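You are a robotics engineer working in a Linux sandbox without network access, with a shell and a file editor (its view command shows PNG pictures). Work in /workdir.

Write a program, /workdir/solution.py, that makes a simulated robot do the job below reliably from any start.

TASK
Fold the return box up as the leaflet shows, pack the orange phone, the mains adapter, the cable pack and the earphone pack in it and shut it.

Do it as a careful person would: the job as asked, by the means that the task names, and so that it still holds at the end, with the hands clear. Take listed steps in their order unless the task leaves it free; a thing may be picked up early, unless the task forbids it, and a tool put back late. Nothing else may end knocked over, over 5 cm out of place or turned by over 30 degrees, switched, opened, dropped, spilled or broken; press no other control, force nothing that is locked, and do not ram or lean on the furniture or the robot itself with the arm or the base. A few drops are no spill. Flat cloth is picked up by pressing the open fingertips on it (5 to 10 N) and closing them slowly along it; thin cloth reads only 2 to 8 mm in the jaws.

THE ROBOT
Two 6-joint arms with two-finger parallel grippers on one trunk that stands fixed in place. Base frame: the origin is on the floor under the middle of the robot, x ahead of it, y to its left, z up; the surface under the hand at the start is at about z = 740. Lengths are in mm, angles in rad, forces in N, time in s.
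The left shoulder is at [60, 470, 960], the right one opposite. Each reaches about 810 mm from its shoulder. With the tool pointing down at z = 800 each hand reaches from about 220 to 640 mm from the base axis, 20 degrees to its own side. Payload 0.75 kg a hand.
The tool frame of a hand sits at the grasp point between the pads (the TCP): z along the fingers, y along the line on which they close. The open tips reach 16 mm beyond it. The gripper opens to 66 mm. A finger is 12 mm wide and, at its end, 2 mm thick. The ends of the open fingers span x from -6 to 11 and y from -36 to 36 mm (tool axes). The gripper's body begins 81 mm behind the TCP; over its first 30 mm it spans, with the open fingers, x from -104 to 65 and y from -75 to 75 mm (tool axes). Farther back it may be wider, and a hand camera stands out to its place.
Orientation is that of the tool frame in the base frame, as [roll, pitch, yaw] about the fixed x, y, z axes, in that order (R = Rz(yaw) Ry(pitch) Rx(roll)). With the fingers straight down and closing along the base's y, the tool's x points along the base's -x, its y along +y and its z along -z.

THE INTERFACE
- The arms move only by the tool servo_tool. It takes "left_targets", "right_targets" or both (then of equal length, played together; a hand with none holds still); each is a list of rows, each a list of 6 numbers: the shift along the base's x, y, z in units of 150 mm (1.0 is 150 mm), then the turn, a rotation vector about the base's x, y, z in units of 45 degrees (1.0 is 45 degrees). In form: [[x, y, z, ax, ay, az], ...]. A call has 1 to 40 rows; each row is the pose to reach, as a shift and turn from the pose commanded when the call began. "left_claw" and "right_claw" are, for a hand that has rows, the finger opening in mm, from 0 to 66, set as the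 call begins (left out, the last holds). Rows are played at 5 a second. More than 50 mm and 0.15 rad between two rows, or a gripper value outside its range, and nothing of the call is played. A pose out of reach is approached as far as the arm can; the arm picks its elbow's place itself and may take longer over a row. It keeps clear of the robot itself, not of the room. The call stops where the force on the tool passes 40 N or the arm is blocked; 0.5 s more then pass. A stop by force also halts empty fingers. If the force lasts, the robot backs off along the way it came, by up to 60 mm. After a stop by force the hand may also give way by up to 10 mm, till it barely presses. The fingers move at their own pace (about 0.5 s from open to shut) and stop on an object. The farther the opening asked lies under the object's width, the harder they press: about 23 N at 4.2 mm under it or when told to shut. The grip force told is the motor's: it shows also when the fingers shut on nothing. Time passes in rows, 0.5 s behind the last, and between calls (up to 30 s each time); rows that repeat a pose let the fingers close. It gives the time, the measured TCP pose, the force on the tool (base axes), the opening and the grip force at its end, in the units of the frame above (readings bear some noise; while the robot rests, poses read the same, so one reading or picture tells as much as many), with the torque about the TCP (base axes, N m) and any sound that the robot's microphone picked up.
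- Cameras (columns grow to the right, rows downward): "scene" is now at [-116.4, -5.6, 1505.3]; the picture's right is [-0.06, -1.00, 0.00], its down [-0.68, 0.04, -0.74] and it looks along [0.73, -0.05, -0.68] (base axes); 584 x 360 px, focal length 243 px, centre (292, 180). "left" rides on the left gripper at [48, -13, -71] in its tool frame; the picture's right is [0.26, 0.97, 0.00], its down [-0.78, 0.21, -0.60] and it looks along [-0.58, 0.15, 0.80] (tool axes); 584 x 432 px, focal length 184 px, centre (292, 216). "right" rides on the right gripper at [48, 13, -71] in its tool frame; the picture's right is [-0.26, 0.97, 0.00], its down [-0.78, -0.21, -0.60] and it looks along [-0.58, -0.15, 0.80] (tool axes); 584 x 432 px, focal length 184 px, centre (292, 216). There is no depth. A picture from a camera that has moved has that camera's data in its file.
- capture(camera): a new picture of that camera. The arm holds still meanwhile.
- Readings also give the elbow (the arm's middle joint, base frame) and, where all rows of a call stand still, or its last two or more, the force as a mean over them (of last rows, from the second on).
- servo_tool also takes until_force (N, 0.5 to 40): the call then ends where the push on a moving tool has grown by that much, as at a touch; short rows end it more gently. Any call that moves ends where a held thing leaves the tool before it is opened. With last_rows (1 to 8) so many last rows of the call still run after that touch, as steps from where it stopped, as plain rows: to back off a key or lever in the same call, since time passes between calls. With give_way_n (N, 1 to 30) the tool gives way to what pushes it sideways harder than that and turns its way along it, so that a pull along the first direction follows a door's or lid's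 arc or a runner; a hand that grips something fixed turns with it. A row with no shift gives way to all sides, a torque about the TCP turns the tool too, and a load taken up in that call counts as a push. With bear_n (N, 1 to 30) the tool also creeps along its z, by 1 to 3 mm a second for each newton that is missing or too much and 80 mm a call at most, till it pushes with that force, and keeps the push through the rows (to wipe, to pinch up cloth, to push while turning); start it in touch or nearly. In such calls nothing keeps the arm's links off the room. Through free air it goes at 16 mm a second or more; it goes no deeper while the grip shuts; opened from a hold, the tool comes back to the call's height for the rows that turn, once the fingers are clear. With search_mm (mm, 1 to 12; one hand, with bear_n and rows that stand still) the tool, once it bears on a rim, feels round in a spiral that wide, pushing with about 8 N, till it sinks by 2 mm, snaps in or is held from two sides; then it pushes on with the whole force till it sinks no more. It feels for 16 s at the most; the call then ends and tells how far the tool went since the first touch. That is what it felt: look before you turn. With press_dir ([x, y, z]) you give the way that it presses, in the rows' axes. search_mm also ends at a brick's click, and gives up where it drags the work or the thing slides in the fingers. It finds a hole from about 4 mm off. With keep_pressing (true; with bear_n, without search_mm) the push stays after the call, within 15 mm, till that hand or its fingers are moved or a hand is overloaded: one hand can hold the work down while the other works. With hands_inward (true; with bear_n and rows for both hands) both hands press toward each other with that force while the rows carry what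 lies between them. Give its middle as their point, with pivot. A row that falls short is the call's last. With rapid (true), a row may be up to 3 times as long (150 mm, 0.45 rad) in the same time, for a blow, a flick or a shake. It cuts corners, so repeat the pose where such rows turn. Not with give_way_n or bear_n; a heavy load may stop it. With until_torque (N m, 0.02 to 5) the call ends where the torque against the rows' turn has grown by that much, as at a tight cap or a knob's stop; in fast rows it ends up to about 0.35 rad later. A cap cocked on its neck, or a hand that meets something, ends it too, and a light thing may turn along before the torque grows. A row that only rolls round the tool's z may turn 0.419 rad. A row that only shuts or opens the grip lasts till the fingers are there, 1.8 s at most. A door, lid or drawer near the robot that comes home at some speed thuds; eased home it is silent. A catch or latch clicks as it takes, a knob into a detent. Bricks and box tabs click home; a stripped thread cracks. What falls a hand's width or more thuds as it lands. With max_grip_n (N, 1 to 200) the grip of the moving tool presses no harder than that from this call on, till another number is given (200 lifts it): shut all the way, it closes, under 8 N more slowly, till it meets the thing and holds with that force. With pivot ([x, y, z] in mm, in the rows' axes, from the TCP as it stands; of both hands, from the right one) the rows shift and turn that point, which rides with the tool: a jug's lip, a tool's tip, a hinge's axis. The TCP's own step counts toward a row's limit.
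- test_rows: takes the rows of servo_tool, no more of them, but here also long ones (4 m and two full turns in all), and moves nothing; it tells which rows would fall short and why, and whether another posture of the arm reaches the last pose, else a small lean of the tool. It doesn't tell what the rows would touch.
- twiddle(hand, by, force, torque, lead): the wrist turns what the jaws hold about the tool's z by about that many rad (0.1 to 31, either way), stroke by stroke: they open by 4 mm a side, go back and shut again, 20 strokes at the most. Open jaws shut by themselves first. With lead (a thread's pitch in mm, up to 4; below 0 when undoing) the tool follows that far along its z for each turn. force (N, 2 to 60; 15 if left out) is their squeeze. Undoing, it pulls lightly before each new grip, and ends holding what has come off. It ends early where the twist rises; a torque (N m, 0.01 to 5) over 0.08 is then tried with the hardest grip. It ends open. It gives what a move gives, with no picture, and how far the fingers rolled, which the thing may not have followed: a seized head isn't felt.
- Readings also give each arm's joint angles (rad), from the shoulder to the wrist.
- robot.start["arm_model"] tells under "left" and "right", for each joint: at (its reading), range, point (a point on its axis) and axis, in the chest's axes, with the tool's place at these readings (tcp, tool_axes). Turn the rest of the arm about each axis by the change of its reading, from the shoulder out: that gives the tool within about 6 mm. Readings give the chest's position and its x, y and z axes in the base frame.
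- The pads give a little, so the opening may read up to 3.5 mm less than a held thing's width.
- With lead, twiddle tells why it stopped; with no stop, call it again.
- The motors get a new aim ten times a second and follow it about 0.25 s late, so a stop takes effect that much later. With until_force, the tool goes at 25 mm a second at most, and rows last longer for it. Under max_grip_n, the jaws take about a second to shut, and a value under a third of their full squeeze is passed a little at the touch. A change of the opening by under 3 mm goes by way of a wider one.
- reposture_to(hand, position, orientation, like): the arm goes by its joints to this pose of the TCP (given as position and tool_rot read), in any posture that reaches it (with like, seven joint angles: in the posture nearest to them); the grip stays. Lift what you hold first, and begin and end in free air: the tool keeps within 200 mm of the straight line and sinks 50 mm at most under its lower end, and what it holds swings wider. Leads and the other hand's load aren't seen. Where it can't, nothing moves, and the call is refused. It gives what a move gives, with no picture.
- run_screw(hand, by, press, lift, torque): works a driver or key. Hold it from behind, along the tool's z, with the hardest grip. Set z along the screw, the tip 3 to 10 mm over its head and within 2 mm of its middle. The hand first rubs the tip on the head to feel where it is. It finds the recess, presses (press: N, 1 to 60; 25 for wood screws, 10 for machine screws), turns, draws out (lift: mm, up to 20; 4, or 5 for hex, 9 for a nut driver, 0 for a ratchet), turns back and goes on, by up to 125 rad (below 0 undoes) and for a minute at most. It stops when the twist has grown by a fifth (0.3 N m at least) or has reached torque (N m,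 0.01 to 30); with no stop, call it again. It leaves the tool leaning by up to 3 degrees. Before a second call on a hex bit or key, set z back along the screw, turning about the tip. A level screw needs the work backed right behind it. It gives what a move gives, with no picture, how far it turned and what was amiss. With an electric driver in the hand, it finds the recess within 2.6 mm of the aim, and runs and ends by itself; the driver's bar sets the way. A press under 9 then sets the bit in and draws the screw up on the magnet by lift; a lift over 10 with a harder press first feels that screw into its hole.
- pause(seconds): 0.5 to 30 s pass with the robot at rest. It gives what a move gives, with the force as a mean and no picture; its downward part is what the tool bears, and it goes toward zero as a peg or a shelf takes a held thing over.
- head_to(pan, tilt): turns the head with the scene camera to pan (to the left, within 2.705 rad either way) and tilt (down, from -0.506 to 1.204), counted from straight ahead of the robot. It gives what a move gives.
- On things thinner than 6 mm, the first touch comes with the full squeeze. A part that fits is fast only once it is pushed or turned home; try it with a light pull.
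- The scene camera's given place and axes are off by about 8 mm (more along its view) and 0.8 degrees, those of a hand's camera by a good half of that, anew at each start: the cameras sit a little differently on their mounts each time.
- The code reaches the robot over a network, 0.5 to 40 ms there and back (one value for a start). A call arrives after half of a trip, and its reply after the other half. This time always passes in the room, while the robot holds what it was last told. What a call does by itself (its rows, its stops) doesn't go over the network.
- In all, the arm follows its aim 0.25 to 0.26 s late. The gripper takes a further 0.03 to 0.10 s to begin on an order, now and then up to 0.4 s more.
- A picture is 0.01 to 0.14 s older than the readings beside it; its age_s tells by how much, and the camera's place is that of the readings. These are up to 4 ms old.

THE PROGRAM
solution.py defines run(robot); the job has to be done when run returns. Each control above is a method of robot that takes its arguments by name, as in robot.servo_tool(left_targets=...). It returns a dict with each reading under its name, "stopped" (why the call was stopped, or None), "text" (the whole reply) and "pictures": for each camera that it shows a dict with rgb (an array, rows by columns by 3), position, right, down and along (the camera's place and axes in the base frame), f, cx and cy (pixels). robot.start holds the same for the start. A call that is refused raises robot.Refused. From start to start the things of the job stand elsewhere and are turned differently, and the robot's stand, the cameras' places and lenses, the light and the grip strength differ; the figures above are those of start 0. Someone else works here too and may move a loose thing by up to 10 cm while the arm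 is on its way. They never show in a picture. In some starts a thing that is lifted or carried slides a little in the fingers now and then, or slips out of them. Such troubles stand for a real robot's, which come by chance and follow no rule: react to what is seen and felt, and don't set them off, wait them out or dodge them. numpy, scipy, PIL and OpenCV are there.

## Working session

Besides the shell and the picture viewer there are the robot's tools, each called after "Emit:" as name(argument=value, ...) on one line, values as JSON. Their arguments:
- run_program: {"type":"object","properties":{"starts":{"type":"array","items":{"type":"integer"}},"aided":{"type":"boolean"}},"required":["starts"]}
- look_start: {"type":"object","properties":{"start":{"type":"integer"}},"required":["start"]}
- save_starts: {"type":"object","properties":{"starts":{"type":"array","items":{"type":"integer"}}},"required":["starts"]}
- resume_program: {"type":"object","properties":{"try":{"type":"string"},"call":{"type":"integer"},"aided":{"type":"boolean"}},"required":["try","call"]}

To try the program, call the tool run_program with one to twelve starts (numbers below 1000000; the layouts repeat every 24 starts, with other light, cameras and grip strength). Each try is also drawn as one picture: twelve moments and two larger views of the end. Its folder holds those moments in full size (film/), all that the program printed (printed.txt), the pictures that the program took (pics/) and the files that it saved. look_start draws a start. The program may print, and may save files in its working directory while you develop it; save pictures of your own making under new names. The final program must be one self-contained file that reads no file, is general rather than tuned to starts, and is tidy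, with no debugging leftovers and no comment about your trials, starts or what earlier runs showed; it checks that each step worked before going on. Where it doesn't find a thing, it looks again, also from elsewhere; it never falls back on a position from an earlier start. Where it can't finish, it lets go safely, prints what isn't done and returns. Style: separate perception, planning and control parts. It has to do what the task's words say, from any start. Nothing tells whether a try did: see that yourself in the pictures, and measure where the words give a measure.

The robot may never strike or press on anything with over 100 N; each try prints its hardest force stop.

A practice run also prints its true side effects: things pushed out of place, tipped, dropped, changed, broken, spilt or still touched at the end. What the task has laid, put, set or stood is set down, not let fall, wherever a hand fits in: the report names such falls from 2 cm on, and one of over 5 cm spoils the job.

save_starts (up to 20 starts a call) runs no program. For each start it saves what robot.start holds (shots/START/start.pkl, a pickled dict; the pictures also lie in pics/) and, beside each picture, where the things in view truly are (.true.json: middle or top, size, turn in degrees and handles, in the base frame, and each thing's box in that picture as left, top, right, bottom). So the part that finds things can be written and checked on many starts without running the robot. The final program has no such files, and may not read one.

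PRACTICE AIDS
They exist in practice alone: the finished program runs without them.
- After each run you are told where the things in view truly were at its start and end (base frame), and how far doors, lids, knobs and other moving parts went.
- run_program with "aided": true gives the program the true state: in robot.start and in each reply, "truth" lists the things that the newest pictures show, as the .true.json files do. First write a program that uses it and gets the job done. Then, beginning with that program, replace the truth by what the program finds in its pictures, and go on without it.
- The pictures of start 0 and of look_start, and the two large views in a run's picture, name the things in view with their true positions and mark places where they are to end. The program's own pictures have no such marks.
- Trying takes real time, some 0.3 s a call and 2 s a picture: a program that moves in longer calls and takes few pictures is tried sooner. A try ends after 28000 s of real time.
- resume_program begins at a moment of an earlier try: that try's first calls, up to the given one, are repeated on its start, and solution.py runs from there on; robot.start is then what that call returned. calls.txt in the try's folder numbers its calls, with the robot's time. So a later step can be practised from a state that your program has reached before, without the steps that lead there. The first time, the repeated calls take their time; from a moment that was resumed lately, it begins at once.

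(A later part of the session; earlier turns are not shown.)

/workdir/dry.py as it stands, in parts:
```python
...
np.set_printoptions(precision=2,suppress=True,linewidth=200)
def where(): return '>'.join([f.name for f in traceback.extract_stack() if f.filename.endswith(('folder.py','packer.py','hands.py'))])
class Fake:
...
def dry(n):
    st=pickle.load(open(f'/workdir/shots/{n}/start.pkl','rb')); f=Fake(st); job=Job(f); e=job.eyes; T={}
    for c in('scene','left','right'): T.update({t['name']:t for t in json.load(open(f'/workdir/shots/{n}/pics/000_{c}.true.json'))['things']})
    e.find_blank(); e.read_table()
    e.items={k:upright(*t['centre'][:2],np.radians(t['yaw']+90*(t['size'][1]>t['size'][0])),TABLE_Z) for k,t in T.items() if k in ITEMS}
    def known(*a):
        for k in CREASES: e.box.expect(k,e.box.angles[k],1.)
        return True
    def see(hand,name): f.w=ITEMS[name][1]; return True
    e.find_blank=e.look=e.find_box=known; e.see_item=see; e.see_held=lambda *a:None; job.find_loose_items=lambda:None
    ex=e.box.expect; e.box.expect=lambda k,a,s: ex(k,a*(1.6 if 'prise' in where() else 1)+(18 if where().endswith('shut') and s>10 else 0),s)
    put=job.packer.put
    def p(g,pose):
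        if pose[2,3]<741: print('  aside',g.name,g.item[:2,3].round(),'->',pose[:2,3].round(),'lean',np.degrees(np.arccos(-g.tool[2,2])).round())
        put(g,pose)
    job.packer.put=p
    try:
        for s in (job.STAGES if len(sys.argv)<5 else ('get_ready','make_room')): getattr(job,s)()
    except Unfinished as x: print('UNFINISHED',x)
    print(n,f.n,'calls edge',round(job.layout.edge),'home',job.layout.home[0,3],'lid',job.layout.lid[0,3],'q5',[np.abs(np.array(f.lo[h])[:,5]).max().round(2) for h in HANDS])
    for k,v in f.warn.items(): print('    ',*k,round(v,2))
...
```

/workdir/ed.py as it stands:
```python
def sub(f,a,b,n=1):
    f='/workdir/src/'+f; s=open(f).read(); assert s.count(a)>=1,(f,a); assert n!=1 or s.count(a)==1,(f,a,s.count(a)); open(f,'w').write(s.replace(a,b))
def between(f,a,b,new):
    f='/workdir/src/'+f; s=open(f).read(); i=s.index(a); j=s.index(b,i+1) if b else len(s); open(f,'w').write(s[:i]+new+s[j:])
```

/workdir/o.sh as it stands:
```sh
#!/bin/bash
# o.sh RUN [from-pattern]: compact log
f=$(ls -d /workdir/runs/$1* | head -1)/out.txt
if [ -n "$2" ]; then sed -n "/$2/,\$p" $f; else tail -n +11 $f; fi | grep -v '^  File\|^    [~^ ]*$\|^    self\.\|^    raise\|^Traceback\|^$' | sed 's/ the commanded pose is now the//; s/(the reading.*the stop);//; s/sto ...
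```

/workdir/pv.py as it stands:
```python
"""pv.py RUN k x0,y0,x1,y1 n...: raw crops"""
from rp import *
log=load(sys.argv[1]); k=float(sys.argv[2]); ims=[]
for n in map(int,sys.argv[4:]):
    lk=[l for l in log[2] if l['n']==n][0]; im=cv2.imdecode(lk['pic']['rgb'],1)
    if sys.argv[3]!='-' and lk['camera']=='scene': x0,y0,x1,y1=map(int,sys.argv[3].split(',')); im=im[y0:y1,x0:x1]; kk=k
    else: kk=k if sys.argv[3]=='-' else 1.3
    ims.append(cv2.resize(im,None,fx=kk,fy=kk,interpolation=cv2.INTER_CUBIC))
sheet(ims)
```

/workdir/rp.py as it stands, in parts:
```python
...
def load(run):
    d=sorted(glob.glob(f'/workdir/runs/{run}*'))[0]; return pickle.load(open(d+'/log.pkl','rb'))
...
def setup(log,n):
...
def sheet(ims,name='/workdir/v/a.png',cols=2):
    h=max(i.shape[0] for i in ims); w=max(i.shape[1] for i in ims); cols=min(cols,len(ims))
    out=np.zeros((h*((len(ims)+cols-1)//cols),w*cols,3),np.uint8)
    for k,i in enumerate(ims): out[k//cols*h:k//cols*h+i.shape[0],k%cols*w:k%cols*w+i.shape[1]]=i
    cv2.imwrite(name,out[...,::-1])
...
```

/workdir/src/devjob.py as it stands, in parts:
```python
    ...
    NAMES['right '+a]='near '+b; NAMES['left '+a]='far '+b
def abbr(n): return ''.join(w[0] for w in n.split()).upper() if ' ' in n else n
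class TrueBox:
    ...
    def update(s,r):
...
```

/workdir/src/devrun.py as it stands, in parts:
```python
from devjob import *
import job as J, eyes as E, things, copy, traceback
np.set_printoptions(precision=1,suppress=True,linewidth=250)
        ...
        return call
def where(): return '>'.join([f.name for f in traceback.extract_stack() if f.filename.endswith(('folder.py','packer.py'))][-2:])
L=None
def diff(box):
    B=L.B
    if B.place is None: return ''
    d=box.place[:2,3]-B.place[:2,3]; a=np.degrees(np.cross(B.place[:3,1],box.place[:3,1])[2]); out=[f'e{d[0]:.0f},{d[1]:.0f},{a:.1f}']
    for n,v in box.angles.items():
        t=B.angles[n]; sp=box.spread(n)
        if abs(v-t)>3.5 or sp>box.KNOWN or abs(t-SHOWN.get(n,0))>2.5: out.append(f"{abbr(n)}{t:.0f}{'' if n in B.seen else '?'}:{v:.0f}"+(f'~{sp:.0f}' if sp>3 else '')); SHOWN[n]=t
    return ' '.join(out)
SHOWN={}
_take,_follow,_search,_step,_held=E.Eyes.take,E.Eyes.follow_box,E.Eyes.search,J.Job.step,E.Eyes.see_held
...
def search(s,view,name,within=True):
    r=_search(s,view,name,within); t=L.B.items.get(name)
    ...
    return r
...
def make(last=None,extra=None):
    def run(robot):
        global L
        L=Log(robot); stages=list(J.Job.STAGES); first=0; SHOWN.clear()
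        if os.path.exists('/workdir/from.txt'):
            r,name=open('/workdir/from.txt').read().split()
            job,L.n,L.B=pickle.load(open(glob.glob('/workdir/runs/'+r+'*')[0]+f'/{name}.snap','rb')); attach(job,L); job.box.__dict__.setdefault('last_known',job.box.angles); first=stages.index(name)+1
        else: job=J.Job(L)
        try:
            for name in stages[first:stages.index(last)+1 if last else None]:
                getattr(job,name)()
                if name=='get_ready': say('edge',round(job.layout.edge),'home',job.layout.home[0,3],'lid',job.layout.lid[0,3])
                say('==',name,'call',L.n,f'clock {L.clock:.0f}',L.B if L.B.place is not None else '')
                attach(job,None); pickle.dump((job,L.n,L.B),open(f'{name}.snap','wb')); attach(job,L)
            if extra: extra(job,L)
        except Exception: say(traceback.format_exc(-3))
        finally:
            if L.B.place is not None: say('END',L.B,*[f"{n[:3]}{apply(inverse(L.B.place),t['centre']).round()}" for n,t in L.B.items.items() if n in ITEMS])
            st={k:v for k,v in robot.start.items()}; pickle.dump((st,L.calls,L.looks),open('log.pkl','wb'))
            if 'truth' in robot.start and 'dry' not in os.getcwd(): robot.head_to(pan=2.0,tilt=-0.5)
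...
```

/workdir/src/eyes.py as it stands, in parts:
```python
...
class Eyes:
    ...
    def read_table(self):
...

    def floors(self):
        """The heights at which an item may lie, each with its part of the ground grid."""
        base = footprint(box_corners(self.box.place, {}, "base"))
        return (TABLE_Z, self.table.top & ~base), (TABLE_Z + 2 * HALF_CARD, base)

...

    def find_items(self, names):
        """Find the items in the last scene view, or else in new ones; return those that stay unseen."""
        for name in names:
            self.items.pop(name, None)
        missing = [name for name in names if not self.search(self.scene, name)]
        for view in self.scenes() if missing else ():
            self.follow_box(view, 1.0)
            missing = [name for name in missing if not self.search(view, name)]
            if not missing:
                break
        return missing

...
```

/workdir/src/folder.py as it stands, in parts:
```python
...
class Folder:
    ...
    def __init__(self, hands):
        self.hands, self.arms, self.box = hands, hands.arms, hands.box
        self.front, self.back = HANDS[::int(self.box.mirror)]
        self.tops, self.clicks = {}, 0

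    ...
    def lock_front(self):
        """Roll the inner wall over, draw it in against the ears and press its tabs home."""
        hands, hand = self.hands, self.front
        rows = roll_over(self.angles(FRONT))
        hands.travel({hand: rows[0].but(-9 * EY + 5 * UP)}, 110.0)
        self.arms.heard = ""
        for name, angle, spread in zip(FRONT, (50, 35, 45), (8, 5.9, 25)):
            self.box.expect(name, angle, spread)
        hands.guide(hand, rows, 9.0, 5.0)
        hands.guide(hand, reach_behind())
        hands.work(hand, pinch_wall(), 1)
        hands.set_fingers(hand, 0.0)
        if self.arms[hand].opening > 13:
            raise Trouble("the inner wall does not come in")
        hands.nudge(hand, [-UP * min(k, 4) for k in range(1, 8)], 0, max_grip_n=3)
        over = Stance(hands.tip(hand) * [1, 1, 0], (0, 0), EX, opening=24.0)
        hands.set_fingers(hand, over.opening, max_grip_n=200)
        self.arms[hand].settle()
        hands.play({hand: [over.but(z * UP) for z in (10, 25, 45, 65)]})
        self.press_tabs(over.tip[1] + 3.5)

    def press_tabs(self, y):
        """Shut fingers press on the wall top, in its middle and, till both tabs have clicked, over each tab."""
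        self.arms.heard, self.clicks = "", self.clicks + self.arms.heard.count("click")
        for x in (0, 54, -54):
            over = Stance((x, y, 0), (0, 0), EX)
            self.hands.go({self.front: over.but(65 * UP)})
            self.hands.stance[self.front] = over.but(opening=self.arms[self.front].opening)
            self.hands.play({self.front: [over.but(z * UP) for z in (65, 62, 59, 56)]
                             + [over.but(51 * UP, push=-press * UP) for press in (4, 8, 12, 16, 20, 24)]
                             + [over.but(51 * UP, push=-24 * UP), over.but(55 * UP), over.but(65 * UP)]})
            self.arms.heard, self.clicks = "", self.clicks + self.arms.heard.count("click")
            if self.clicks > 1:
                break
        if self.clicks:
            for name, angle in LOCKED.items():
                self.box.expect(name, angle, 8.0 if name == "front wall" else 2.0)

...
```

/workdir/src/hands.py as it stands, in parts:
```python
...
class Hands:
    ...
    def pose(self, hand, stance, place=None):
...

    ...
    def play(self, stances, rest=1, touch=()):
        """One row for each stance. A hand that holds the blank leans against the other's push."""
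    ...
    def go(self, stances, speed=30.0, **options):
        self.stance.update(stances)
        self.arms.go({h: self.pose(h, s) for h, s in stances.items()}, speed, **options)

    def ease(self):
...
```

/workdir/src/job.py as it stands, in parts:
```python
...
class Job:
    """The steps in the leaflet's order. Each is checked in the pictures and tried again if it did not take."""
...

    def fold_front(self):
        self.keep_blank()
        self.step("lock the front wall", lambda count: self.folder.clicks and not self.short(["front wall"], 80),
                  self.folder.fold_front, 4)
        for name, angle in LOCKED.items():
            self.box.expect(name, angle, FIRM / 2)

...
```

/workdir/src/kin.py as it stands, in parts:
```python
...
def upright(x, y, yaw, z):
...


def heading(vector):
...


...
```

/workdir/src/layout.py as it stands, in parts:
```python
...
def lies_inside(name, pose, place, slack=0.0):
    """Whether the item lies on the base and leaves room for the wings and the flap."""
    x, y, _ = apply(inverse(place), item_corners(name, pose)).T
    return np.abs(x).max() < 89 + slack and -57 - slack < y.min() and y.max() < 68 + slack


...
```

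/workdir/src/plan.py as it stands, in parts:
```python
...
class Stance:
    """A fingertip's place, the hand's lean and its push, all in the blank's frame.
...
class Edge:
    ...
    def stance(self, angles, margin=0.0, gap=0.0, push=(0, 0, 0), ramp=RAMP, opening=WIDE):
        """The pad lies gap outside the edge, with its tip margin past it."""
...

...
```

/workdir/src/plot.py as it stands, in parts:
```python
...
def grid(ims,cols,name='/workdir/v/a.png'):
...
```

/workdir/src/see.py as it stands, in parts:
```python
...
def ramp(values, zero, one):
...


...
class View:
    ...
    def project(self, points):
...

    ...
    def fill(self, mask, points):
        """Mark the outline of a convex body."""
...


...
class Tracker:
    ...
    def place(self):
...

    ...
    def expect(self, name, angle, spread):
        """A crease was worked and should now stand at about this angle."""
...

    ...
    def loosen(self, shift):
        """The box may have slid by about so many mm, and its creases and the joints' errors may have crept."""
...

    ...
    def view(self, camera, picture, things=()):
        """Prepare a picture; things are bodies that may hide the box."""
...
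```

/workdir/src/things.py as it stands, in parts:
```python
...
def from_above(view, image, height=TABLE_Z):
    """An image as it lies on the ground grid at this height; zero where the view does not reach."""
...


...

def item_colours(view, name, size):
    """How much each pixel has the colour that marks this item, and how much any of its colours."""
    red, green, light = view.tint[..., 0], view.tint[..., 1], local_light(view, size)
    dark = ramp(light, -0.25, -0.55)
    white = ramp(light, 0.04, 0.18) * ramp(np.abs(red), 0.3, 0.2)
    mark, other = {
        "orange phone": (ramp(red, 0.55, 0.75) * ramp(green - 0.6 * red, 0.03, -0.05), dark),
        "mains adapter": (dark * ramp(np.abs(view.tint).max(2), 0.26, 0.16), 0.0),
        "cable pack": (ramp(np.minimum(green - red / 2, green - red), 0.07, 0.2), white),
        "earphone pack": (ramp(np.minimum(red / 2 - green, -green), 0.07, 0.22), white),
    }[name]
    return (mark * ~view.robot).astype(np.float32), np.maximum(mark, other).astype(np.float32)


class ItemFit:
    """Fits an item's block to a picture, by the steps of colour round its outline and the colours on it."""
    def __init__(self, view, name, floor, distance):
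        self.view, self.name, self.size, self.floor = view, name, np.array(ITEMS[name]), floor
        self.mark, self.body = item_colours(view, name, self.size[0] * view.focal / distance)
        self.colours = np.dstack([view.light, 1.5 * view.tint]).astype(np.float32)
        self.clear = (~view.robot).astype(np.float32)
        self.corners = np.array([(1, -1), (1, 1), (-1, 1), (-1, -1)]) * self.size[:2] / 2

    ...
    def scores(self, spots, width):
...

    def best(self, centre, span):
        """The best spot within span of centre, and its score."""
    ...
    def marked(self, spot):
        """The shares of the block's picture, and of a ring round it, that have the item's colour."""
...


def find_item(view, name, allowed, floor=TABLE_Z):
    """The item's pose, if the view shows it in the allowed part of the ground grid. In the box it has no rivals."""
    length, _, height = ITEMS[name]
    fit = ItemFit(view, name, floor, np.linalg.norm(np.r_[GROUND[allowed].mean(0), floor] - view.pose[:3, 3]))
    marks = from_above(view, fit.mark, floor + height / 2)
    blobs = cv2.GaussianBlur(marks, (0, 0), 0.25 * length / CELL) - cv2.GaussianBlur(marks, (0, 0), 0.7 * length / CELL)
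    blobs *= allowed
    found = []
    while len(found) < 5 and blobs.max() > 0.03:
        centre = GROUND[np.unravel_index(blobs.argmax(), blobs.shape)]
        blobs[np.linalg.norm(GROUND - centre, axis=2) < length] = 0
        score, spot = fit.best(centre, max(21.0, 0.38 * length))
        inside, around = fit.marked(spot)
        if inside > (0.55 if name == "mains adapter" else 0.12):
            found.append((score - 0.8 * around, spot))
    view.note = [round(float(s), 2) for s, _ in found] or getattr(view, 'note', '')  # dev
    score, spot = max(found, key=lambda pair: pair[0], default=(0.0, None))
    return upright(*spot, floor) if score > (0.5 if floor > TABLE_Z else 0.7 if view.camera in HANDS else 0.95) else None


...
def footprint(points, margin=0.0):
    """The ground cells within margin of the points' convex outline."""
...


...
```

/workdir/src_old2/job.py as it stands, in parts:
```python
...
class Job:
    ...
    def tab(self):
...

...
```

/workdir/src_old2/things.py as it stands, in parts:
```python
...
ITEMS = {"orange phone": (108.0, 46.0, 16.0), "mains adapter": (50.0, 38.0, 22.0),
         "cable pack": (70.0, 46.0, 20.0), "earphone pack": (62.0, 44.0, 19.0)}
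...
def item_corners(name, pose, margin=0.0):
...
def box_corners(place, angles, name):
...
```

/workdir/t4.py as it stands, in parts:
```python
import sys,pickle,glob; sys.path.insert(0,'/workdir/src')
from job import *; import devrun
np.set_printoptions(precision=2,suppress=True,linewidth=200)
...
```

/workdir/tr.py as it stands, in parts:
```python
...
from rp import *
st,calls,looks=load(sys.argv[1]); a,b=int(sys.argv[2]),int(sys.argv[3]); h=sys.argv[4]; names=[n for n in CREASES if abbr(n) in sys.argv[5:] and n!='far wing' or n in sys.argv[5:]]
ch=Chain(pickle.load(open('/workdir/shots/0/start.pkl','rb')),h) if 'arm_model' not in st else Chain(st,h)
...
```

```bash
cd /workdir && python - <<'E'
from ed import *
between('folder.py','    def press_tabs','    def fold_front(self','''    def press_tabs(self, y):
        """Shut fingers press on the wall top, in its middle and, till both tabs have clicked, over each tab."""
        presses = [(62, 0), (59, 0), (56, 0)] + [(51, force) for force in (4, 8, 12, 16, 20, 24, 24, 12)] + [(55, 0), (65, 0)]
        for x in (0, 54, -54):
            self.hands.go({self.front: Stance((x, y, 65), (0, 0), EX)}, rest=2)
            self.hands.play({self.front: [Stance((x, y, z), (0, 0), EX, push=-force * UP) for z, force in presses]})
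            if self.clicks() > 1:
                break
        if self.clicks():
            for name, angle in LOCKED.items():
                self.box.expect(name, angle, 8.0 if name == "front wall" else 2.0)

    def clicks(self):
        return self.arms.heard.count("click")

''')
sub('folder.py','        self.arms.heard = ""\n','')
sub('folder.py','self.tops, self.clicks = {}, 0','self.tops = {}')
sub('job.py','self.folder.clicks and','self.folder.clicks() and')
sub('hands.py','''        self.stance.update(stances)
        self.arms.go({h: self.pose(h, s) for h, s in stances.items()}, speed, **options)
''','''        claws = {h: s.opening for h, s in stances.items() if s.opening != self.stance[h].opening}
        self.stance.update(stances)
        self.arms.go({h: self.pose(h, s) for h, s in stances.items()}, speed, claws=claws, **options)
''')
sub('devrun.py',"job.box.__dict__.setdefault('last_known',job.box.angles); ","job.box.__dict__.setdefault('last_known',job.box.angles); job.folder.__dict__.pop('clicks',0); ")
sub('devjob.py',"if ' ' in n else n","if ' ' in n and 'wing' not in n else n[0]+'w' if 'wing' in n else n")
E
sed -i "s/ and n!='far wing' or/ or/" tr.py; timeout 300 python dry.py 14 2>&1 | tail -12; echo "075_start14 raise_back" > from.txt
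```

```text
    self.carry(grip, [raised(slot, 40.0)], 12.0)
    ~~~~~~~~~~^^^^^^^^^^^^^^^^^^^^^^^^^^^^^^^^^^
  File "/workdir/src/packer.py", line 54, in carry
    self.move(grip.hand, [grip.tool_for(pose) for pose in poses], speed)
    ~~~~~~~~~^^^^^^^^^^^^^^^^^^^^^^^^^^^^^^^^^^^^^^^^^^^^^^^^^^^^^^^^^^^
  File "/workdir/src/packer.py", line 14, in move
    self.arms.follow({hand: [p for a, b in zip(starts, poses) for p in line(a, b, speed)]}, **options)
                                                                       ~~~~^^^^^^^^^^^^^
  File "/workdir/src/ctl.py", line 109, in line
    count = int(max(np.linalg.norm(step[:3]) / speed, np.linalg.norm(step[3:]) / min(0.11, speed / 100))) + 1
            ~~~^^^^^^^^^^^^^^^^^^^^^^^^^^^^^^^^^^^^^^^^^^^^^^^^^^^^^^^^^^^^^^^^^^^^^^^^^^^^^^^^^^^^^^^^^^
ValueError: cannot convert float NaN to integer
```

Emit:
resume_program(try="075_start14", call=575, aided=true)

```text
start 14: the program ran to its end; ended at 1079 s after 166 calls; force stops 0; side effects: none; picture: runs/076_start14/film.png
truly, at the start (base frame, mm): return box middle [466.0, 14.0, 741.0], turned 176.0 degrees; orange phone middle [505.0, 328.0, 748.0], turned -56.0 degrees; return box inside top [466.0, 12.0, 743.0], turned 176.0 degrees; mains adapter middle [366.0, 284.0, 751.0], turned -82.0 degrees; cable pack middle [621.0, -261.0, 750.0], turned -107.0 degrees; earphone pack middle [500.0, -359.0, 749.0], turned 30.0 degrees; return box right front ear middle [349.0, 122.0, 741.0], turned to -0.0 degrees (shut 90.0, open 0.0); return box right back ear middle [336.0, -76.0, 741.0], turned to 0.0 degrees (shut 90.0, open 0.0); return box right side middle [342.0, 22.0, 741.0], turned to 0.0 degrees (shut 90.0, open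 0.0); return box right lid wing middle [340.0, -173.0, 741.0], turned to 0.0 degrees (shut 90.0, open 0.0); return box front wall middle [472.0, 113.0, 741.0], turned to -0.0 degrees (shut 90.0, open 0.0); return box wall top middle [474.0, 141.0, 741.0], turned to -0.0 degrees (shut 90.0, open 0.0); return box back wall middle [459.0, -84.0, 741.0], turned to -0.0 degrees (shut 90.0, open 0.0); return box inner wall middle [476.0, 168.0, 741.0], turned to -0.0 degrees (shut 90.0, open 0.0); return box lid middle [453.0, -178.0, 741.0], turned to 0.0 degrees (shut 90.0, open 0.0); return box lid flap middle [447.0, -267.0, 741.0], turned to 0.0 degrees (shut 90.0, open 0.0)
truly, at the end (base frame, mm): return box middle [398.0, -1.0, 741.0], turned -104.0 degrees; orange phone middle [374.0, -25.0, 751.0], turned 166.0 degrees; mains adapter middle [394.0, 60.0, 754.0], turned 165.0 degrees; cable pack middle [430.0, -52.0, 753.0], turned 71.0 degrees; earphone pack middle [442.0, 20.0, 752.0], turned 76.0 degrees; return box right lid wing middle [518.0, -125.0, 839.0], turned to 100.7 degrees (shut 90.0, open 0.0); return box right side middle [374.0, -97.0, 766.0], turned to 88.9 degrees (shut 90.0, open 0.0); return box left front ear middle [347.0, 85.0, 767.0], turned to 89.6 degrees (shut 90.0, open 0.0); return box left side middle [423.0, 96.0, 766.0], turned to 88.9 degrees (shut 90.0, open 0.0); return box right back ear middle [449.0, -88.0, 766.0], turned to 89.9 degrees (shut 90.0, open 0.0)
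truly, parts that move: return box right front ear turns from 90 (shut) to 0 (open) degrees: -0 at the start, -27.9 to 150.4 on the way, 89.6 at the end; return box right back ear turns from 90 (shut) to 0 (open) degrees: 0 at the start, -27.9 to 156.4 on the way, 89.9 at the end; return box right side turns from 90 (shut) to 0 (open) degrees: 0 at the start, -0.3 to 146.9 on the way, 88.9 at the end; return box right lid wing turns from 90 (shut) to 0 (open) degrees: 0 at the start, 0 to 172 on the way, 100.7 at the end; return box front wall turns from 90 (shut) to 0 (open) degrees: -0 at the start, -0.1 to 90.8 on the way, 89.5 at the end; return box wall top turns from 90 (shut) to 0 (open) degrees: -0 at the start, -0 to 98.6 on the way, 82.5 at the end; return box back wall turns from 90 (shut) to 0 (open) degrees: -0 at the start, -0.9 to 43.7 on the way, 41.3 at the end; return box inner wall turns from 90 (shut) to 0 (open) degrees: -0 at the start, -0 to 108.8 on the way, 96.6 at the end
```

```bash
cd /workdir; sed -i 's/e.see_held=lambda \*a:None/e.see_held=lambda *a:0./' dry.py; python - <<'E'
from ed import *
sub('devrun.py',"if abs(v-t)>3.5 or sp>box.KNOWN or abs(t-SHOWN.get(n,0))>2.5:","if abs(v-t-ERR.get(n,0))>4 or sp>box.KNOWN and not UNK.get(n) or abs(t-SHOWN.get(n,0))>2.5 or UNK.get(n) and sp<box.KNOWN:")
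sub('devrun.py',"SHOWN[n]=t\n","SHOWN[n]=t; ERR[n]=v-t; UNK[n]=sp>box.KNOWN\n")
sub('devrun.py',"SHOWN={}","SHOWN,ERR,UNK={},{},{}")
sub('devrun.py',"SHOWN.clear()","SHOWN.clear(); ERR.clear(); UNK.clear()")
sub('devrun.py',"if L.B.place is not None: say('END',L.B,*[","if L.B.place is not None: say('END',L.B); say('END',*[")
E
./o.sh 076_start14 "slide" | cut -c1-90 | head -48
```

```text
- slide the box @575
  578l 70/1.00 e4,-0,-0.4 FW89:91 WT83:94~4 IW96:96~4 BW44:38 lid7:13 flap64?:70 NS89:88 N
  585s 347/0.97 e3,-4,0.4 WT82?:94 BW42?:38 lid6?:11 flap64?:68 NFE90:84 FFE90?:85 
- pack the earphone pack @585
  587r 0/0.00 none e3,-3,0.3 WT82?:94~3 BW42:38 lid6:11 flap64:68 NFE90?:84 FFE90?:85 pick
    item earph r [500, -359, 749] t0 e-1,-2,-1 [1.26]
  589r 0/0.00 none e3,-3,0.3 WT82?:94~4 BW42:38~3 lid6:11~3 flap64:68 NFE90?:84 FFE90?:85 
    item earph r [500, -359, 749] t0 e-1,-2,-1 [1.24]
  594r 28/0.86 e6,-5,0.2 WT82:93~3 lid6:11~4 NFE90?:84~3 FFE90?:84 regauge
    held earph guess [440, 28, 814] t1 e4,-1,-1 z812 slid -6.0
  602s 347/0.97 e4,-5,0.4 WT82?:94~3 lid6?:10 NFE90?:83 FFE90?:85 
- pack the cable pack @602
  604r 0/0.00 none e4,-5,0.5 WT82?:94~3 lid6:10~3 NFE90?:83 FFE90?:85 pick
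    item cable r [621, -261, 750] t0 e1,2,-1 [1.06]
  606r 0/0.00 none e4,-5,0.5 WT82?:94~4 lid6:10~4 NFE90?:83 FFE90?:85 pick
    item cable r [621, -261, 750] t0 e1,1,0 [0.8]
  617s 347/0.97 e4,-5,0.6 FW90?:86 WT82?:96~3 lid6?:10~3 NFE90?:84 FFE90?:85 
- pack the cable pack @617
  619r 0/0.00 none e4,-5,0.6 FW90?:86 WT82?:96~4 lid6:10~4 NFE90?:84 FFE90?:85 pick
    item cable r [596, -287, 750] t0 e-2,-2,-1 [1.14]
  621r 0/0.00 none e4,-5,0.6 FW90?:86 WT82?:96~4 lid6:10~4 NFE90?:84~3 FFE90?:85 pick
    item cable r [596, -287, 750] t0 e-1,-4,-1 [0.95]
  626r 56/0.98 e5,-4,1.0 WT82:95~3 NS89:93 NFE90?:85 FFE90?:85~3 FBE90:94 fw99?:103 regaug
    held cable guess [423, -51, 815] t1 e3,2,1 z813 slid 0.0
  634s 350/0.96 e4,-5,0.6 WT82?:97~3 IW97?:93~3 flap64?:68 NS89:93 NFE90?:85 nw101:104 FFE
- pack the orange phone @634
  636l 0/0.00 none e4,-5,0.7 WT82:97~4 IW97:93~4 flap64?:68 NS89?:93 NFE90?:85 nw101?:104 
    item orang l [505, 328, 748] t0 e3,-2,-0 [1.1]
  638l 0/0.00 none e4,-5,0.7 WT82:97~4 IW97:93~4 flap64?:68~3 NS89?:93 NFE90?:85 nw101?:10
    item orang l [505, 328, 748] t0 e3,-2,-0 [1.06]
  643l 22/1.00 e7,-6,0.4 FW90:83 WT82:96~3 IW97:92~3 NS89:93 NFE90?:84~3 nw101:104~3 FFE90
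    held orang guess [370, -25, 811] t2 e4,-0,-0 z809 slid 0.0
  651s 342/0.96 e6,-5,0.7 FW90?:84 WT82?:98~3 IW97?:92~4 flap64?:68 NS89:93 NFE90?:84 FFE9
- pack the mains adapter @651
  653l 39/1.00 e6,-4,0.4 FW90:84 WT82:98~4 IW97:92~4 flap64?:68 NS89?:93 NFE90?:84 FFE90?:
    item mains l [366, 284, 751] t0 e1,-2,1 [0.92]
  655l 0/0.00 none e6,-4,0.4 FW90:84 WT82:98~4 IW97:92~4 flap64?:68~3 NS89?:93 NFE90?:84~3
    item mains l [366, 284, 751] t0 e-1,-2,1 [0.83]
  660l 137/0.96 e5,-3,0.1 FW90:86 WT82:97~4 IW97:92~4 flap64?:68~3 NS89:93 NFE90?:84~3 FFE
    held mains guess [394, 55, 814] t1 e3,2,-0 z813 slid -6.0
  668s 338/0.96 e5,-5,0.8 FW90?:84 WT82?:98~3 IW97?:92~4 flap64?:69 NS89:93 NFE90?:84 FFE9
    item mains s NOT FOUND [0.65, 0.64]
  669s 339/0.96 e5,-5,0.8 FW90?:84 WT82?:98~3 IW97?:92~4 flap64?:69 NS89:93 NFE90?:84 FFE9
    item mains s NOT FOUND [0.63]
  671s 342/0.96 e4,-4,0.8 FW90?:83 WT82?:98~3 IW97?:91~4 flap64?:70 NS89:94 NFE90?:84 FFE9
    item mains s NOT FOUND 
  673s 341/0.96 e4,-5,0.8 FW90?:83 WT82?:98~3 IW97?:91~3 flap64?:69 NS89:94 NFE90?:84 FFE9
    item mains s NOT FOUND [0.59]
```

```bash
cd /workdir && cat > t5.py <<'E'
from rp import *
log=load(sys.argv[1]); ims=[]
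for n in map(int,sys.argv[2:]):
    name='mains adapter'
    e,v,lk=setup(log,n); e.box.loosen(3); e.box.update(v); t=lk['true'].items[name]
    P=upright(*(np.array(t['centre'][:2])+e.box.place[:2,3]-lk['true'].place[:2,3]),np.radians(t['yaw']),743)
    fit=ItemFit(v,name,P[2,3],np.linalg.norm(P[:3,3]-v.pose[:3,3])); sp=np.r_[P[:2,3],heading(P[:3,0])]
    print(fit.scores(sp[None],1.),fit.marked(sp),fit.best(sp[:2],21),sp)
    c=v.project(P[:3,3]+[0,0,20])[0].round().astype(int); s=np.s_[c[1]-30:c[1]+30,c[0]-40:c[0]+40]
    print(v.rgb[c[1],c[0]-14:c[0]+9:2].round().T, v.tint[c[1],c[0]-14:c[0]+9:2].T)
    ims+=[cv2.resize(x[s],None,fx=6,fy=6) for x in (np.clip(v.raw*2.,0,255).astype(np.uint8),np.dstack([fit.mark*255]*3).astype(np.uint8))]
sheet(ims)
E
python t5.py 076_start14 668
```

```text
[0.68] [np.float32(0.15417098), np.float32(0.006633435)] (np.float32(0.9800695), array([405.87,  59.31,   1.31])) [399.12  55.93   2.88]
[[ 87.  35.  42.  50.  75.  57.  62.  92. 131.  67.  55. 114.]
 [ 74.  23.  29.  43.  70.  54.  59.  86. 125.  62.  43.  71.]
 [ 61.  11.  19.  33.  64.  51.  53.  81. 119.  57.  33.  44.]] [[ 0.23  1.09  0.66  0.3   0.05  0.01  0.03  0.02 -0.02  0.05  0.41  0.85]
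 [ 0.12  0.69  0.36  0.17  0.02 -0.    0.02 -0.   -0.02  0.01  0.21  0.42]]
```

View /workdir/v/a.png

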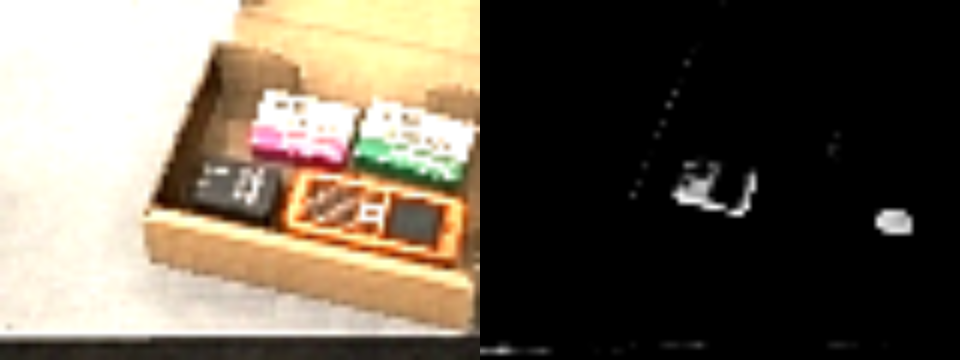

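```bash
cd /workdir && python - <<'E'
from ed import *
sub('things.py','def item_colours(view, name, size):','def item_colours(view, name, size, on_table):')
sub('things.py','''    mark, other = {''','''    black = dark if on_table else ramp(view.light - view.table_light, 0.0, -0.3)
    mark, other = {''')
sub('things.py','(dark * ramp(np.abs(view.tint)','(black * ramp(np.abs(view.tint)')
sub('things.py','self.size[0] * view.focal / distance)','self.size[0] * view.focal / distance, floor == TABLE_Z)')
sub('things.py','if inside > (0.55 if name == "mains adapter" else 0.12):','if inside > (0.12 if name != "mains adapter" else 0.55 if floor == TABLE_Z else 0.3):')
E
cat > t6.py <<'E'
from rp import *
import devrun
log=load(sys.argv[1])
for lk in log[2]:
    if lk['n']<int(sys.argv[2]) or lk['camera']!='scene' or lk['n']>int(sys.argv[3]): continue
    e,v,lk=setup(log,lk['n']); e.box.loosen(3); e.box.update(v); e.scene=v; e.read_table(); out=[]
    for name in ITEMS:
        old=e.items.pop(name,None); v.note=''
        if e.search(v,name):
            t=lk['true'].items[name]; P=e.items[name]; yaw=np.radians(t['yaw']+90*(t['size'][1]>t['size'][0]))
            out.append(f"{name[:3]} z{P[2,3]:.0f} {(P[:2,3]-t['centre'][:2]-e.box.place[:2,3]+lk['true'].place[:2,3]).round()} {(np.degrees(heading(P[:3,0])-yaw)+90)%180-90:.0f} {v.note} {lies_inside(name,P,e.box.place)}")
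        else: out.append(name[:3]+' NF')
    print(lk['n'],*out,sep=' | ')
E
sed -i 's/^import devrun/from layout import */' t6.py; python t6.py 076_start14 600 690;  python t6.py 075_start14 660 670
```

```text
602 | ora z740 [1. 1.] 1 [1.31] False | mai z740 [2. 4.] 4 [1.27] False | cab z740 [-2.  3.] -0 [1.17, 1.05] False | ear z743 [4. 3.] -3 [1.34] True
617 | ora z740 [1. 2.] 1 [1.31, 0.93] False | mai z740 [1. 4.] 4 [1.27] False | cab z740 [7. 4.] -2 [1.12, 1.09] False | ear z743 [4. 4.] -2 [1.34] True
634 | ora z740 [1. 2.] 0 [1.32] False | mai z740 [2. 4.] 4 [1.28, 0.65, 0.65] False | cab z743 [2. 2.] 12 [1.23] False | ear z743 [3. 3.] -5 [1.26] True
651 | ora z743 [4. 2.] 2 [1.03] True | mai z740 [1. 4.] 4 [1.28, 0.65] False | cab z743 [ 3. -0.] 4 [1.3] False | ear z743 [2. 3.] -2 [1.31] True
668 | ora z743 [ 7. -1.] -5 [0.98] True | mai z743 [2. 5.] 6 [1.16, 0.42, 0.51] False | cab z743 [ 3. -1.] 3 [1.27] False | ear z743 [3. 4.] -1 [1.32] True
669 | ora z740 [ 68. 107.] -85 [1.08] False | mai z743 [1. 5.] 7 [1.14, 0.43, 0.48, 0.49] False | cab z743 [ 3. -1.] 3 [1.26] False | ear z743 [3. 4.] -3 [1.31] True
671 | ora z740 [ 69. 106.] -86 [0.87, 1.07] False | mai z743 [3. 4.] 10 [1.1, 0.39, 0.42, 0.54] False | cab z743 [ 3. -1.] 1 [1.29] False | ear z743 [5. 5.] 6 [1.32] True
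673 | ora z740 [ 68. 108.] -86 [0.92, 1.06] False | mai z743 [0. 4.] 4 [1.1, 0.43, 0.44, 0.44] True | cab z743 [ 2. -1.] 3 [1.27] False | ear z743 [2. 4.] 6 [1.3] True
675 | ora z740 [ 67. 107.] -87 [0.85, 1.04] False | mai z743 [2. 5.] 8 [1.18, 0.46, 0.37] False | cab z743 [ 2. -1.] 5 [1.28] False | ear z743 [3. 4.] -1 [1.31] True
681 | ora z740 [29. 83.] 3 [0.85, 1.01] False | mai z743 [2. 5.] 10 [1.15, 0.45, 0.55] False | cab z743 [ 2. -1.] 2 [1.27] False | ear z743 [3. 4.] -0 [1.3] True
682 | ora z740 [27. 82.] 1 [0.86, 0.99] False | mai z743 [3. 4.] 7 [0.48, 0.41, 1.19, 0.56, 1.17] False | cab z743 [3. 1.] -7 [1.27] False | ear z743 [3. 4.] -2 [1.31] True
684 | ora z740 [ 70. 107.] -87 [0.82, 1.08] False | mai z743 [7. 4.] 10 [1.1, 0.4, 0.4, 0.51] False | cab z743 [ 3. -1.] 3 [1.29] False | ear z743 [3. 5.] 1 [1.33] True
686 | ora z743 [ 8. -1.] 7 [1.01, 0.91] True | mai z743 [6. 4.] 3 [1.14, 0.44, 0.43, 0.49] True | cab z743 [3. 2.] -5 [1.27] False | ear z743 [3. 4.] -0 [1.32] True
688 | ora z743 [ 4. -1.] 1 [1.04] True | mai z743 [2. 5.] 8 [1.16, 0.45] False | cab z743 [ 3. -1.] 5 [1.28] False | ear z743 [3. 5.] -2 [1.33] True
661 | ora z740 [29. 84.] 3 [0.89, 1.01] False | mai z743 [5. 5.] 3 [1.19, 0.44, 0.48, 0.42] True | cab z740 [7. 1.] 6 [1.27] False | ear z743 [5. 4.] 7 [1.34] True
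662 | ora z740 [27. 83.] -0 [1.03] False | mai z743 [5. 4.] 3 [0.45, 1.19, 0.49, 0.46] True | cab z743 [4. 1.] 6 [1.27] False | ear z743 [4. 4.] 4 [1.34] True
664 | ora z740 [ 68. 108.] -84 [0.86, 1.02] False | mai z743 [6. 3.] 6 [1.16, 0.41, 0.4, 0.52] True | cab z740 [ 6. -1.] 6 [1.26] False | ear z743 [5. 4.] 2 [1.34] True
666 | ora z740 [ 66. 110.] -84 [0.87, 1.06] False | mai z743 [6. 4.] 3 [1.16, 0.44, 0.48, 0.46] True | cab z740 [7. 1.] 3 [1.27] False | ear z743 [2. 4.] 5 [1.37] True
668 | ora z743 [ 2. -0.] 2 [1.07] True | mai z743 [2. 5.] 15 [1.17, 0.46, 0.39, 0.55] False | cab z740 [6. 1.] 5 [1.27] False | ear z743 [5. 4.] 4 [1.34] True
```

```bash
cd /workdir && python - <<'E'
from ed import *
between('eyes.py','    def floors','    def find_items','''    def floors(self, view):
        """The heights at which an item may lie, each with its part of the ground grid and of the picture."""
        base = box_corners(self.box.place, {}, "base")
        panels, inside = np.zeros((2, *view.light.shape), np.uint8)
        for name in PANELS:
            view.fill(panels, box_corners(self.box.place, self.box.angles, name))
        view.fill(inside, np.vstack([base, base + 30 * UP]))
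        return (TABLE_Z, self.table.top & ~footprint(base), panels == 0), (TABLE_Z + 2 * HALF_CARD, footprint(base), inside > 0)

    def search(self, view, name, within=True):
        others = [footprint(item_corners(other, pose)) for other, pose in self.items.items() if other != name]
        for floor, cells, pixels in self.floors(view):
            cells = cells & within & ~np.any(others, 0)
            pose = find_item(view, name, cells, pixels, floor) if cells.any() else None
            if pose is not None:
                self.items[name] = pose
                return True
        return False

''')
sub('things.py','def find_item(view, name, allowed, floor=TABLE_Z):','def find_item(view, name, allowed, pixels, floor):')
sub('things.py','in the allowed part of the ground grid. In the box it has no rivals."""','in the allowed cells and pixels. In the box it has no rivals."""')
sub('things.py','''    marks = from_above(view, fit.mark,''','''    fit.mark *= pixels
    marks = from_above(view, fit.mark,''')
sub('things.py','(0.5 if floor > TABLE_Z else 0.7 if','(0.65 if floor > TABLE_Z else 0.7 if')
sub('layout.py','np.abs(x).max() < 89 + slack and -57 - slack < y.min() and y.max() < 68 + slack','np.abs(x).max() < 93 + slack and -60 - slack < y.min() and y.max() < 80')
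E
python t6.py 076_start14 600 690;  python t6.py 075_start14 660 670
```

```text
602 | ora z740 [1. 1.] 1 [1.31] False | mai z740 [2. 4.] 4 [1.27] False | cab z740 [-2.  3.] -0 [1.17, 1.05] False | ear z743 [4. 3.] -3 [1.34] True
617 | ora z740 [1. 2.] 1 [1.31] False | mai z740 [1. 4.] 4 [1.27] False | cab z740 [7. 4.] -2 [1.12, 1.09] False | ear z743 [4. 4.] -2 [1.34] True
634 | ora z740 [1. 2.] 0 [1.32] False | mai z740 [2. 4.] 4 [1.28, 0.65, 0.65] False | cab z743 [2. 2.] 12 [1.23] True | ear z743 [3. 3.] -5 [1.26] True
651 | ora z743 [4. 2.] 2 [1.03] True | mai z740 [1. 4.] 4 [1.28, 0.65] False | cab z743 [ 3. -0.] 4 [1.3] True | ear z743 [2. 3.] -2 [1.31] True
668 | ora z743 [ 7. -1.] -5 [0.98] True | mai z743 [2. 5.] 6 [1.16] True | cab z743 [ 3. -1.] 3 [1.27] True | ear z743 [3. 4.] -1 [1.32] True
669 | ora z743 [ 8. 19.] 3 [0.9] True | mai z743 [1. 5.] 7 [1.15] True | cab z743 [ 2. -1.] 4 [1.27] True | ear z743 [3. 4.] -3 [1.31] True
671 | ora z743 [ 4. -0.] 2 [1.01] True | mai z743 [2. 4.] 11 [1.11] True | cab z743 [ 3. -1.] 1 [1.29] True | ear z743 [4. 4.] -1 [1.32] True
673 | ora z743 [6. 0.] 6 [1.0] True | mai z743 [0. 4.] 4 [1.1] True | cab z743 [ 1. -1.] 4 [1.27] True | ear z743 [3. 4.] 7 [1.3] True
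675 | ora z743 [ 4. -1.] 1 [1.04] True | mai z743 [2. 5.] 8 [1.19] True | cab z743 [ 2. -1.] 5 [1.28] True | ear z743 [3. 4.] -1 [1.31] True
681 | ora z743 [ 9. 16.] 6 [0.92] True | mai z743 [2. 5.] 12 [1.16] True | cab z743 [4. 2.] -7 [1.26] True | ear z743 [4. 5.] 3 [1.3] True
682 | ora z743 [ 3. -1.] 2 [0.99] True | mai z743 [2. 4.] 7 [1.2] True | cab z743 [3. 1.] -7 [1.26] True | ear z743 [3. 4.] -1 [1.31] True
684 | ora z743 [ 6. -1.] -1 [1.0] True | mai z743 [7. 4.] 10 [1.11] True | cab z743 [ 3. -1.] 3 [1.28] True | ear z743 [3. 4.] -3 [1.33] True
686 | ora z743 [ 8. -1.] 7 [1.01, 0.91] True | mai z743 [6. 4.] 3 [1.14] True | cab z743 [3. 2.] -5 [1.27] True | ear z743 [3. 4.] -0 [1.32] True
688 | ora z743 [ 4. -1.] 1 [1.04] True | mai z743 [2. 5.] 8 [1.17] True | cab z743 [ 3. -1.] 5 [1.28] True | ear z743 [3. 5.] -2 [1.33] True
661 | ora z743 [ 3. -0.] -3 [1.05] True | mai z743 [5. 5.] 2 [1.19] True | cab z743 [5. 1.] 6 [1.27] True | ear z743 [5. 4.] 7 [1.34] True
662 | ora z743 [ 2. -0.] -2 [1.05] True | mai z743 [5. 4.] 3 [1.19] True | cab z743 [4. 1.] 6 [1.27] True | ear z743 [4. 4.] 4 [1.34] True
664 | ora z743 [ 5. -1.] -0 [1.09] True | mai z743 [6. 3.] 6 [1.16] True | cab z743 [ 4. -0.] 6 [1.26] True | ear z743 [5. 3.] 2 [1.34] True
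666 | ora z743 [ 5. 16.] -0 [0.95] True | mai z743 [6. 4.] 2 [1.16] True | cab z743 [5. 1.] 3 [1.3] True | ear z743 [2. 4.] 5 [1.37] True
668 | ora z743 [ 2. -0.] 2 [1.07] True | mai z743 [2. 5.] 15 [1.18] True | cab z743 [4. 1.] 3 [1.29] True | ear z743 [4. 4.] 1 [1.35] True
```

```bash
cd /workdir && python - <<'E'
from ed import *
sub('devrun.py',"        else: job=J.Job(L)\n","            if first>stages.index('fold_front'): [job.box.expect(k,a,FIRM/2) for k,a in LOCKED.items()]\n        else: job=J.Job(L)\n")
sub('devrun.py',"from devjob import *","from devjob import *\nfrom see import FIRM")
E
timeout 300 python dry.py 14 2>&1 | tail -12
```

```text
14 617 calls edge 296 home 398.0 lid 398.0 q5 [np.float64(2.39), np.float64(2.5)]
     gap fold_side>fold_edge>play 14.12
     gap fold_front>lock_front>guide>play 20.53
     gap fold_front>lock_front>work>play 21.44
     gap crease_flap>fold_edge>lift_edge>prise>work>play 3.58
     gap crease_flap>fold_edge>lift_edge>prise>nudge 4.3
     gap crease_flap>fold_edge>lift_edge>prise>set_fingers>nudge 4.3
     gap crease_flap>fold_edge>lift_edge>prise>go 14.42
     gap crease_flap>fold_edge>play 15.63
     gap raise_back>work>play 23.68
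     gap raise_back>play 23.68
     gap shut>tuck_flap>go 5.92
```

Emit:
resume_program(try="075_start14", call=575, aided=true)

```text
start 14: the program ran to its end; ended at 1285 s after 273 calls; force stops 0; side effects: none; picture: runs/077_start14/film.png
truly, at the start (base frame, mm): return box middle [466.0, 14.0, 741.0], turned 176.0 degrees; orange phone middle [505.0, 328.0, 748.0], turned -56.0 degrees; return box inside top [466.0, 12.0, 743.0], turned 176.0 degrees; mains adapter middle [366.0, 284.0, 751.0], turned -82.0 degrees; cable pack middle [621.0, -261.0, 750.0], turned -107.0 degrees; earphone pack middle [500.0, -359.0, 749.0], turned 30.0 degrees; return box right front ear middle [349.0, 122.0, 741.0], turned to -0.0 degrees (shut 90.0, open 0.0); return box right back ear middle [336.0, -76.0, 741.0], turned to 0.0 degrees (shut 90.0, open 0.0); return box right side middle [342.0, 22.0, 741.0], turned to 0.0 degrees (shut 90.0, open 0.0); return box right lid wing middle [340.0, -173.0, 741.0], turned to 0.0 degrees (shut 90.0, open 0.0); return box front wall middle [472.0, 113.0, 741.0], turned to -0.0 degrees (shut 90.0, open 0.0); return box wall top middle [474.0, 141.0, 741.0], turned to -0.0 degrees (shut 90.0, open 0.0); return box back wall middle [459.0, -84.0, 741.0], turned to -0.0 degrees (shut 90.0, open 0.0); return box inner wall middle [476.0, 168.0, 741.0], turned to -0.0 degrees (shut 90.0, open 0.0); return box lid middle [453.0, -178.0, 741.0], turned to 0.0 degrees (shut 90.0, open 0.0); return box lid flap middle [447.0, -267.0, 741.0], turned to 0.0 degrees (shut 90.0, open 0.0)
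truly, at the end (base frame, mm): return box middle [413.0, 26.0, 741.0], turned -174.0 degrees; return box inside top [413.0, 24.0, 743.0], turned -174.0 degrees; white plug middle [360.0, 463.0, 744.0], turned 0.0 degrees; blue plug middle [450.0, 478.0, 744.0], turned 0.0 degrees; return box wall top middle [405.0, 97.0, 791.0], turned to 84.3 degrees (shut 90.0, open 0.0); return box front wall middle [405.0, 100.0, 766.0], turned to 89.4 degrees (shut 90.0, open 0.0); return box inner wall middle [405.0, 93.0, 767.0], turned to 94.8 degrees (shut 90.0, open 0.0); return box lid flap middle [406.0, 88.0, 765.0], turned to 85.3 degrees (shut 90.0, open 0.0)
truly, parts that move: return box right front ear turns from 90 (shut) to 0 (open) degrees: -0 at the start, -0 to -0 on the way, -0 at the end; return box right back ear turns from 90 (shut) to 0 (open) degrees: 0 at the start, 0 to 92.8 on the way, 89.4 at the end; return box right side turns from 90 (shut) to 0 (open) degrees: 0 at the start, 0 to 89.7 on the way, 89.7 at the end; return box right lid wing turns from 90 (shut) to 0 (open) degrees: 0 at the start, 0 to 100.7 on the way, 99.9 at the end; return box front wall turns from 90 (shut) to 0 (open) degrees: -0 at the start, -0 to 90 on the way, 89.4 at the end; return box wall top turns from 90 (shut) to 0 (open) degrees: -0 at the start, -0 to 84.3 on the way, 84.3 at the end; return box back wall turns from 90 (shut) to 0 (open) degrees: -0 at the start, -0 to 90.5 on the way, 87.6 at the end; return box inner wall turns from 90 (shut) to 0 (open) degrees: -0 at the start, -0 to 97.7 on the way, 94.8 at the end
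```

```bash
cd /workdir; ./o.sh 077_start14 "slide" | cut -c1-130 | head -90
```

```text
- slide the box @575
  578l 66/0.88 e2,-0,-0.5 FW89:90 WT83:84 IW96:96 BW44:38 lid7:13 flap64?:70 NS89:89 NFE90?:90 NBE90:88 nw101?:102~3 FS89:89 FFE90
  585s 305/0.97 e2,-4,0.8 
- pack the earphone pack @585
  587r 0/0.00 none e2,-4,0.6 pick
    item earph r [500, -359, 749] t0 e-1,-2,-1 [1.26]
  589r 0/0.00 none e2,-4,0.6 pick
    item earph r [500, -359, 749] t0 e-1,-2,-1 [1.25]
  594r 28/0.93 e6,-4,0.1 regauge
    held earph guess [440, 30, 814] t1 e4,-0,-1 z812 slid -6.0
  602s 305/0.97 e3,-4,0.9 
- pack the cable pack @602
  604r 6/1.00 none e3,-4,0.8 pick
    item cable r [621, -261, 750] t0 e1,2,-1 [1.05]
  606r 0/0.00 none e3,-4,0.8 pick
    item cable r [621, -261, 750] t0 e1,-1,-0 [0.84]
  617s 305/0.97 e2,-4,0.9 
- pack the cable pack @617
  619r 36/1.00 e0,-4,1.0 pick
    item cable r [565, -295, 750] t0 e1,-0,-2 [1.12]
  621r 82/1.00 e2,-6,0.9 BW42:40 lid6:8 pick
    item cable r [565, -295, 750] t0 e-1,-1,-1 [1.02]
  626r 56/0.98 e4,-3,0.7 regauge
    held cable guess [423, -49, 814] t0 e2,0,-2 z812 slid 0.0
  634s 304/0.97 e3,-4,0.9 
- pack the orange phone @634
  636l 0/0.00 none e3,-4,0.6 pick
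    item orang l [505, 328, 748] t0 e3,-0,-0 [1.11]
  638l 0/0.00 none e3,-4,0.6 pick
    item orang l [505, 328, 748] t0 e3,-1,-0 [1.04]
  643l 22/1.00 e3,-4,0.2 regauge
    held orang guess [369, -23, 813] t0 e4,-0,-1 z810 slid 0.0
  651s 304/0.97 e5,-5,1.1 
- pack the mains adapter @651
  653l 38/0.97 e6,-4,0.7 pick
    item mains l [366, 284, 751] t0 e2,-1,1 [0.95]
  655l 0/0.00 none e6,-4,0.7 pick
    item mains l [366, 284, 751] t0 e-0,-1,0 [0.84]
  660l 138/0.93 e4,-2,0.4 regauge
    held mains guess [387, 59, 814] t0 e4,2,-0 z812 slid -7.0
  668s 299/0.98 e5,-5,0.9 
- slide the box @668
  671l 69/0.87 e2,-3,0.1 grip_wall
  678s 369/0.91 e3,0,-0.3 
== pack call 678 clock 1004 [415 -1 180.6] FW89? WT83 IW96? BW41 lid6 flap64 NS89? NFE90? NBE90 nw101 FS89? FFE90? FBE90? fw99
- shut the box @678
  681l 184/0.91 e3,-2,0.0 bring_lid
  698l 52/1.00 e2,2,0.1 BW90:89 lid59:60 flap64:66 tuck_flap
  721s 196/0.85 e4,-2,-0.9 BW88:75~14 lid93?:70~22 flap87:66~5 
- shut the box @721
  724l 158/0.93 e3,-0,-0.2 BW88:93 lid93:87 flap87:61 bring_lid
  740l 0/0.00 none e3,2,-0.1 lid93:62~8 tuck_flap
  763s 175/0.93 e4,-2,-1.0 BW88:75~14 lid94?:70~22 
- shut the box @763
  766l 171/0.92 e3,-0,-0.4 BW88:91 lid94:89 bring_lid
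  782l 0/0.00 none e3,2,-0.2 lid94:62~8 tuck_flap
  805s 177/0.93 e4,-2,-0.8 BW88:75~14 lid94?:70~22 
- shut the box @805
  808l 163/0.92 e3,-0,-0.4 BW88:90 lid94:90 flap86?:54~3 bring_lid
  824l 0/0.00 none e3,3,-0.0 lid94:62~8 tuck_flap
  847s 178/0.93 e4,-2,-0.9 BW88?:75~14 lid94?:70~22 
    return _step(s,task,done,w,*a,**k)
job.Unfinished: could not shut the box
END [413 26 186.2] FW89 WT84 IW95 BW88? lid94? flap85 NS90? NFE90? NBE89 nw100? FS90? FFE90? FBE90? fw99?
END ora[ 31. -16.  10.] mai[-59.   7.  12.] cab[42. 45. 12.] ear[-26.  66.  10.]
```

```bash
cd /workdir && python pv.py 077_start14 4.5 220,130,390,250 721 678 724 698
```

```text
(no output)
```

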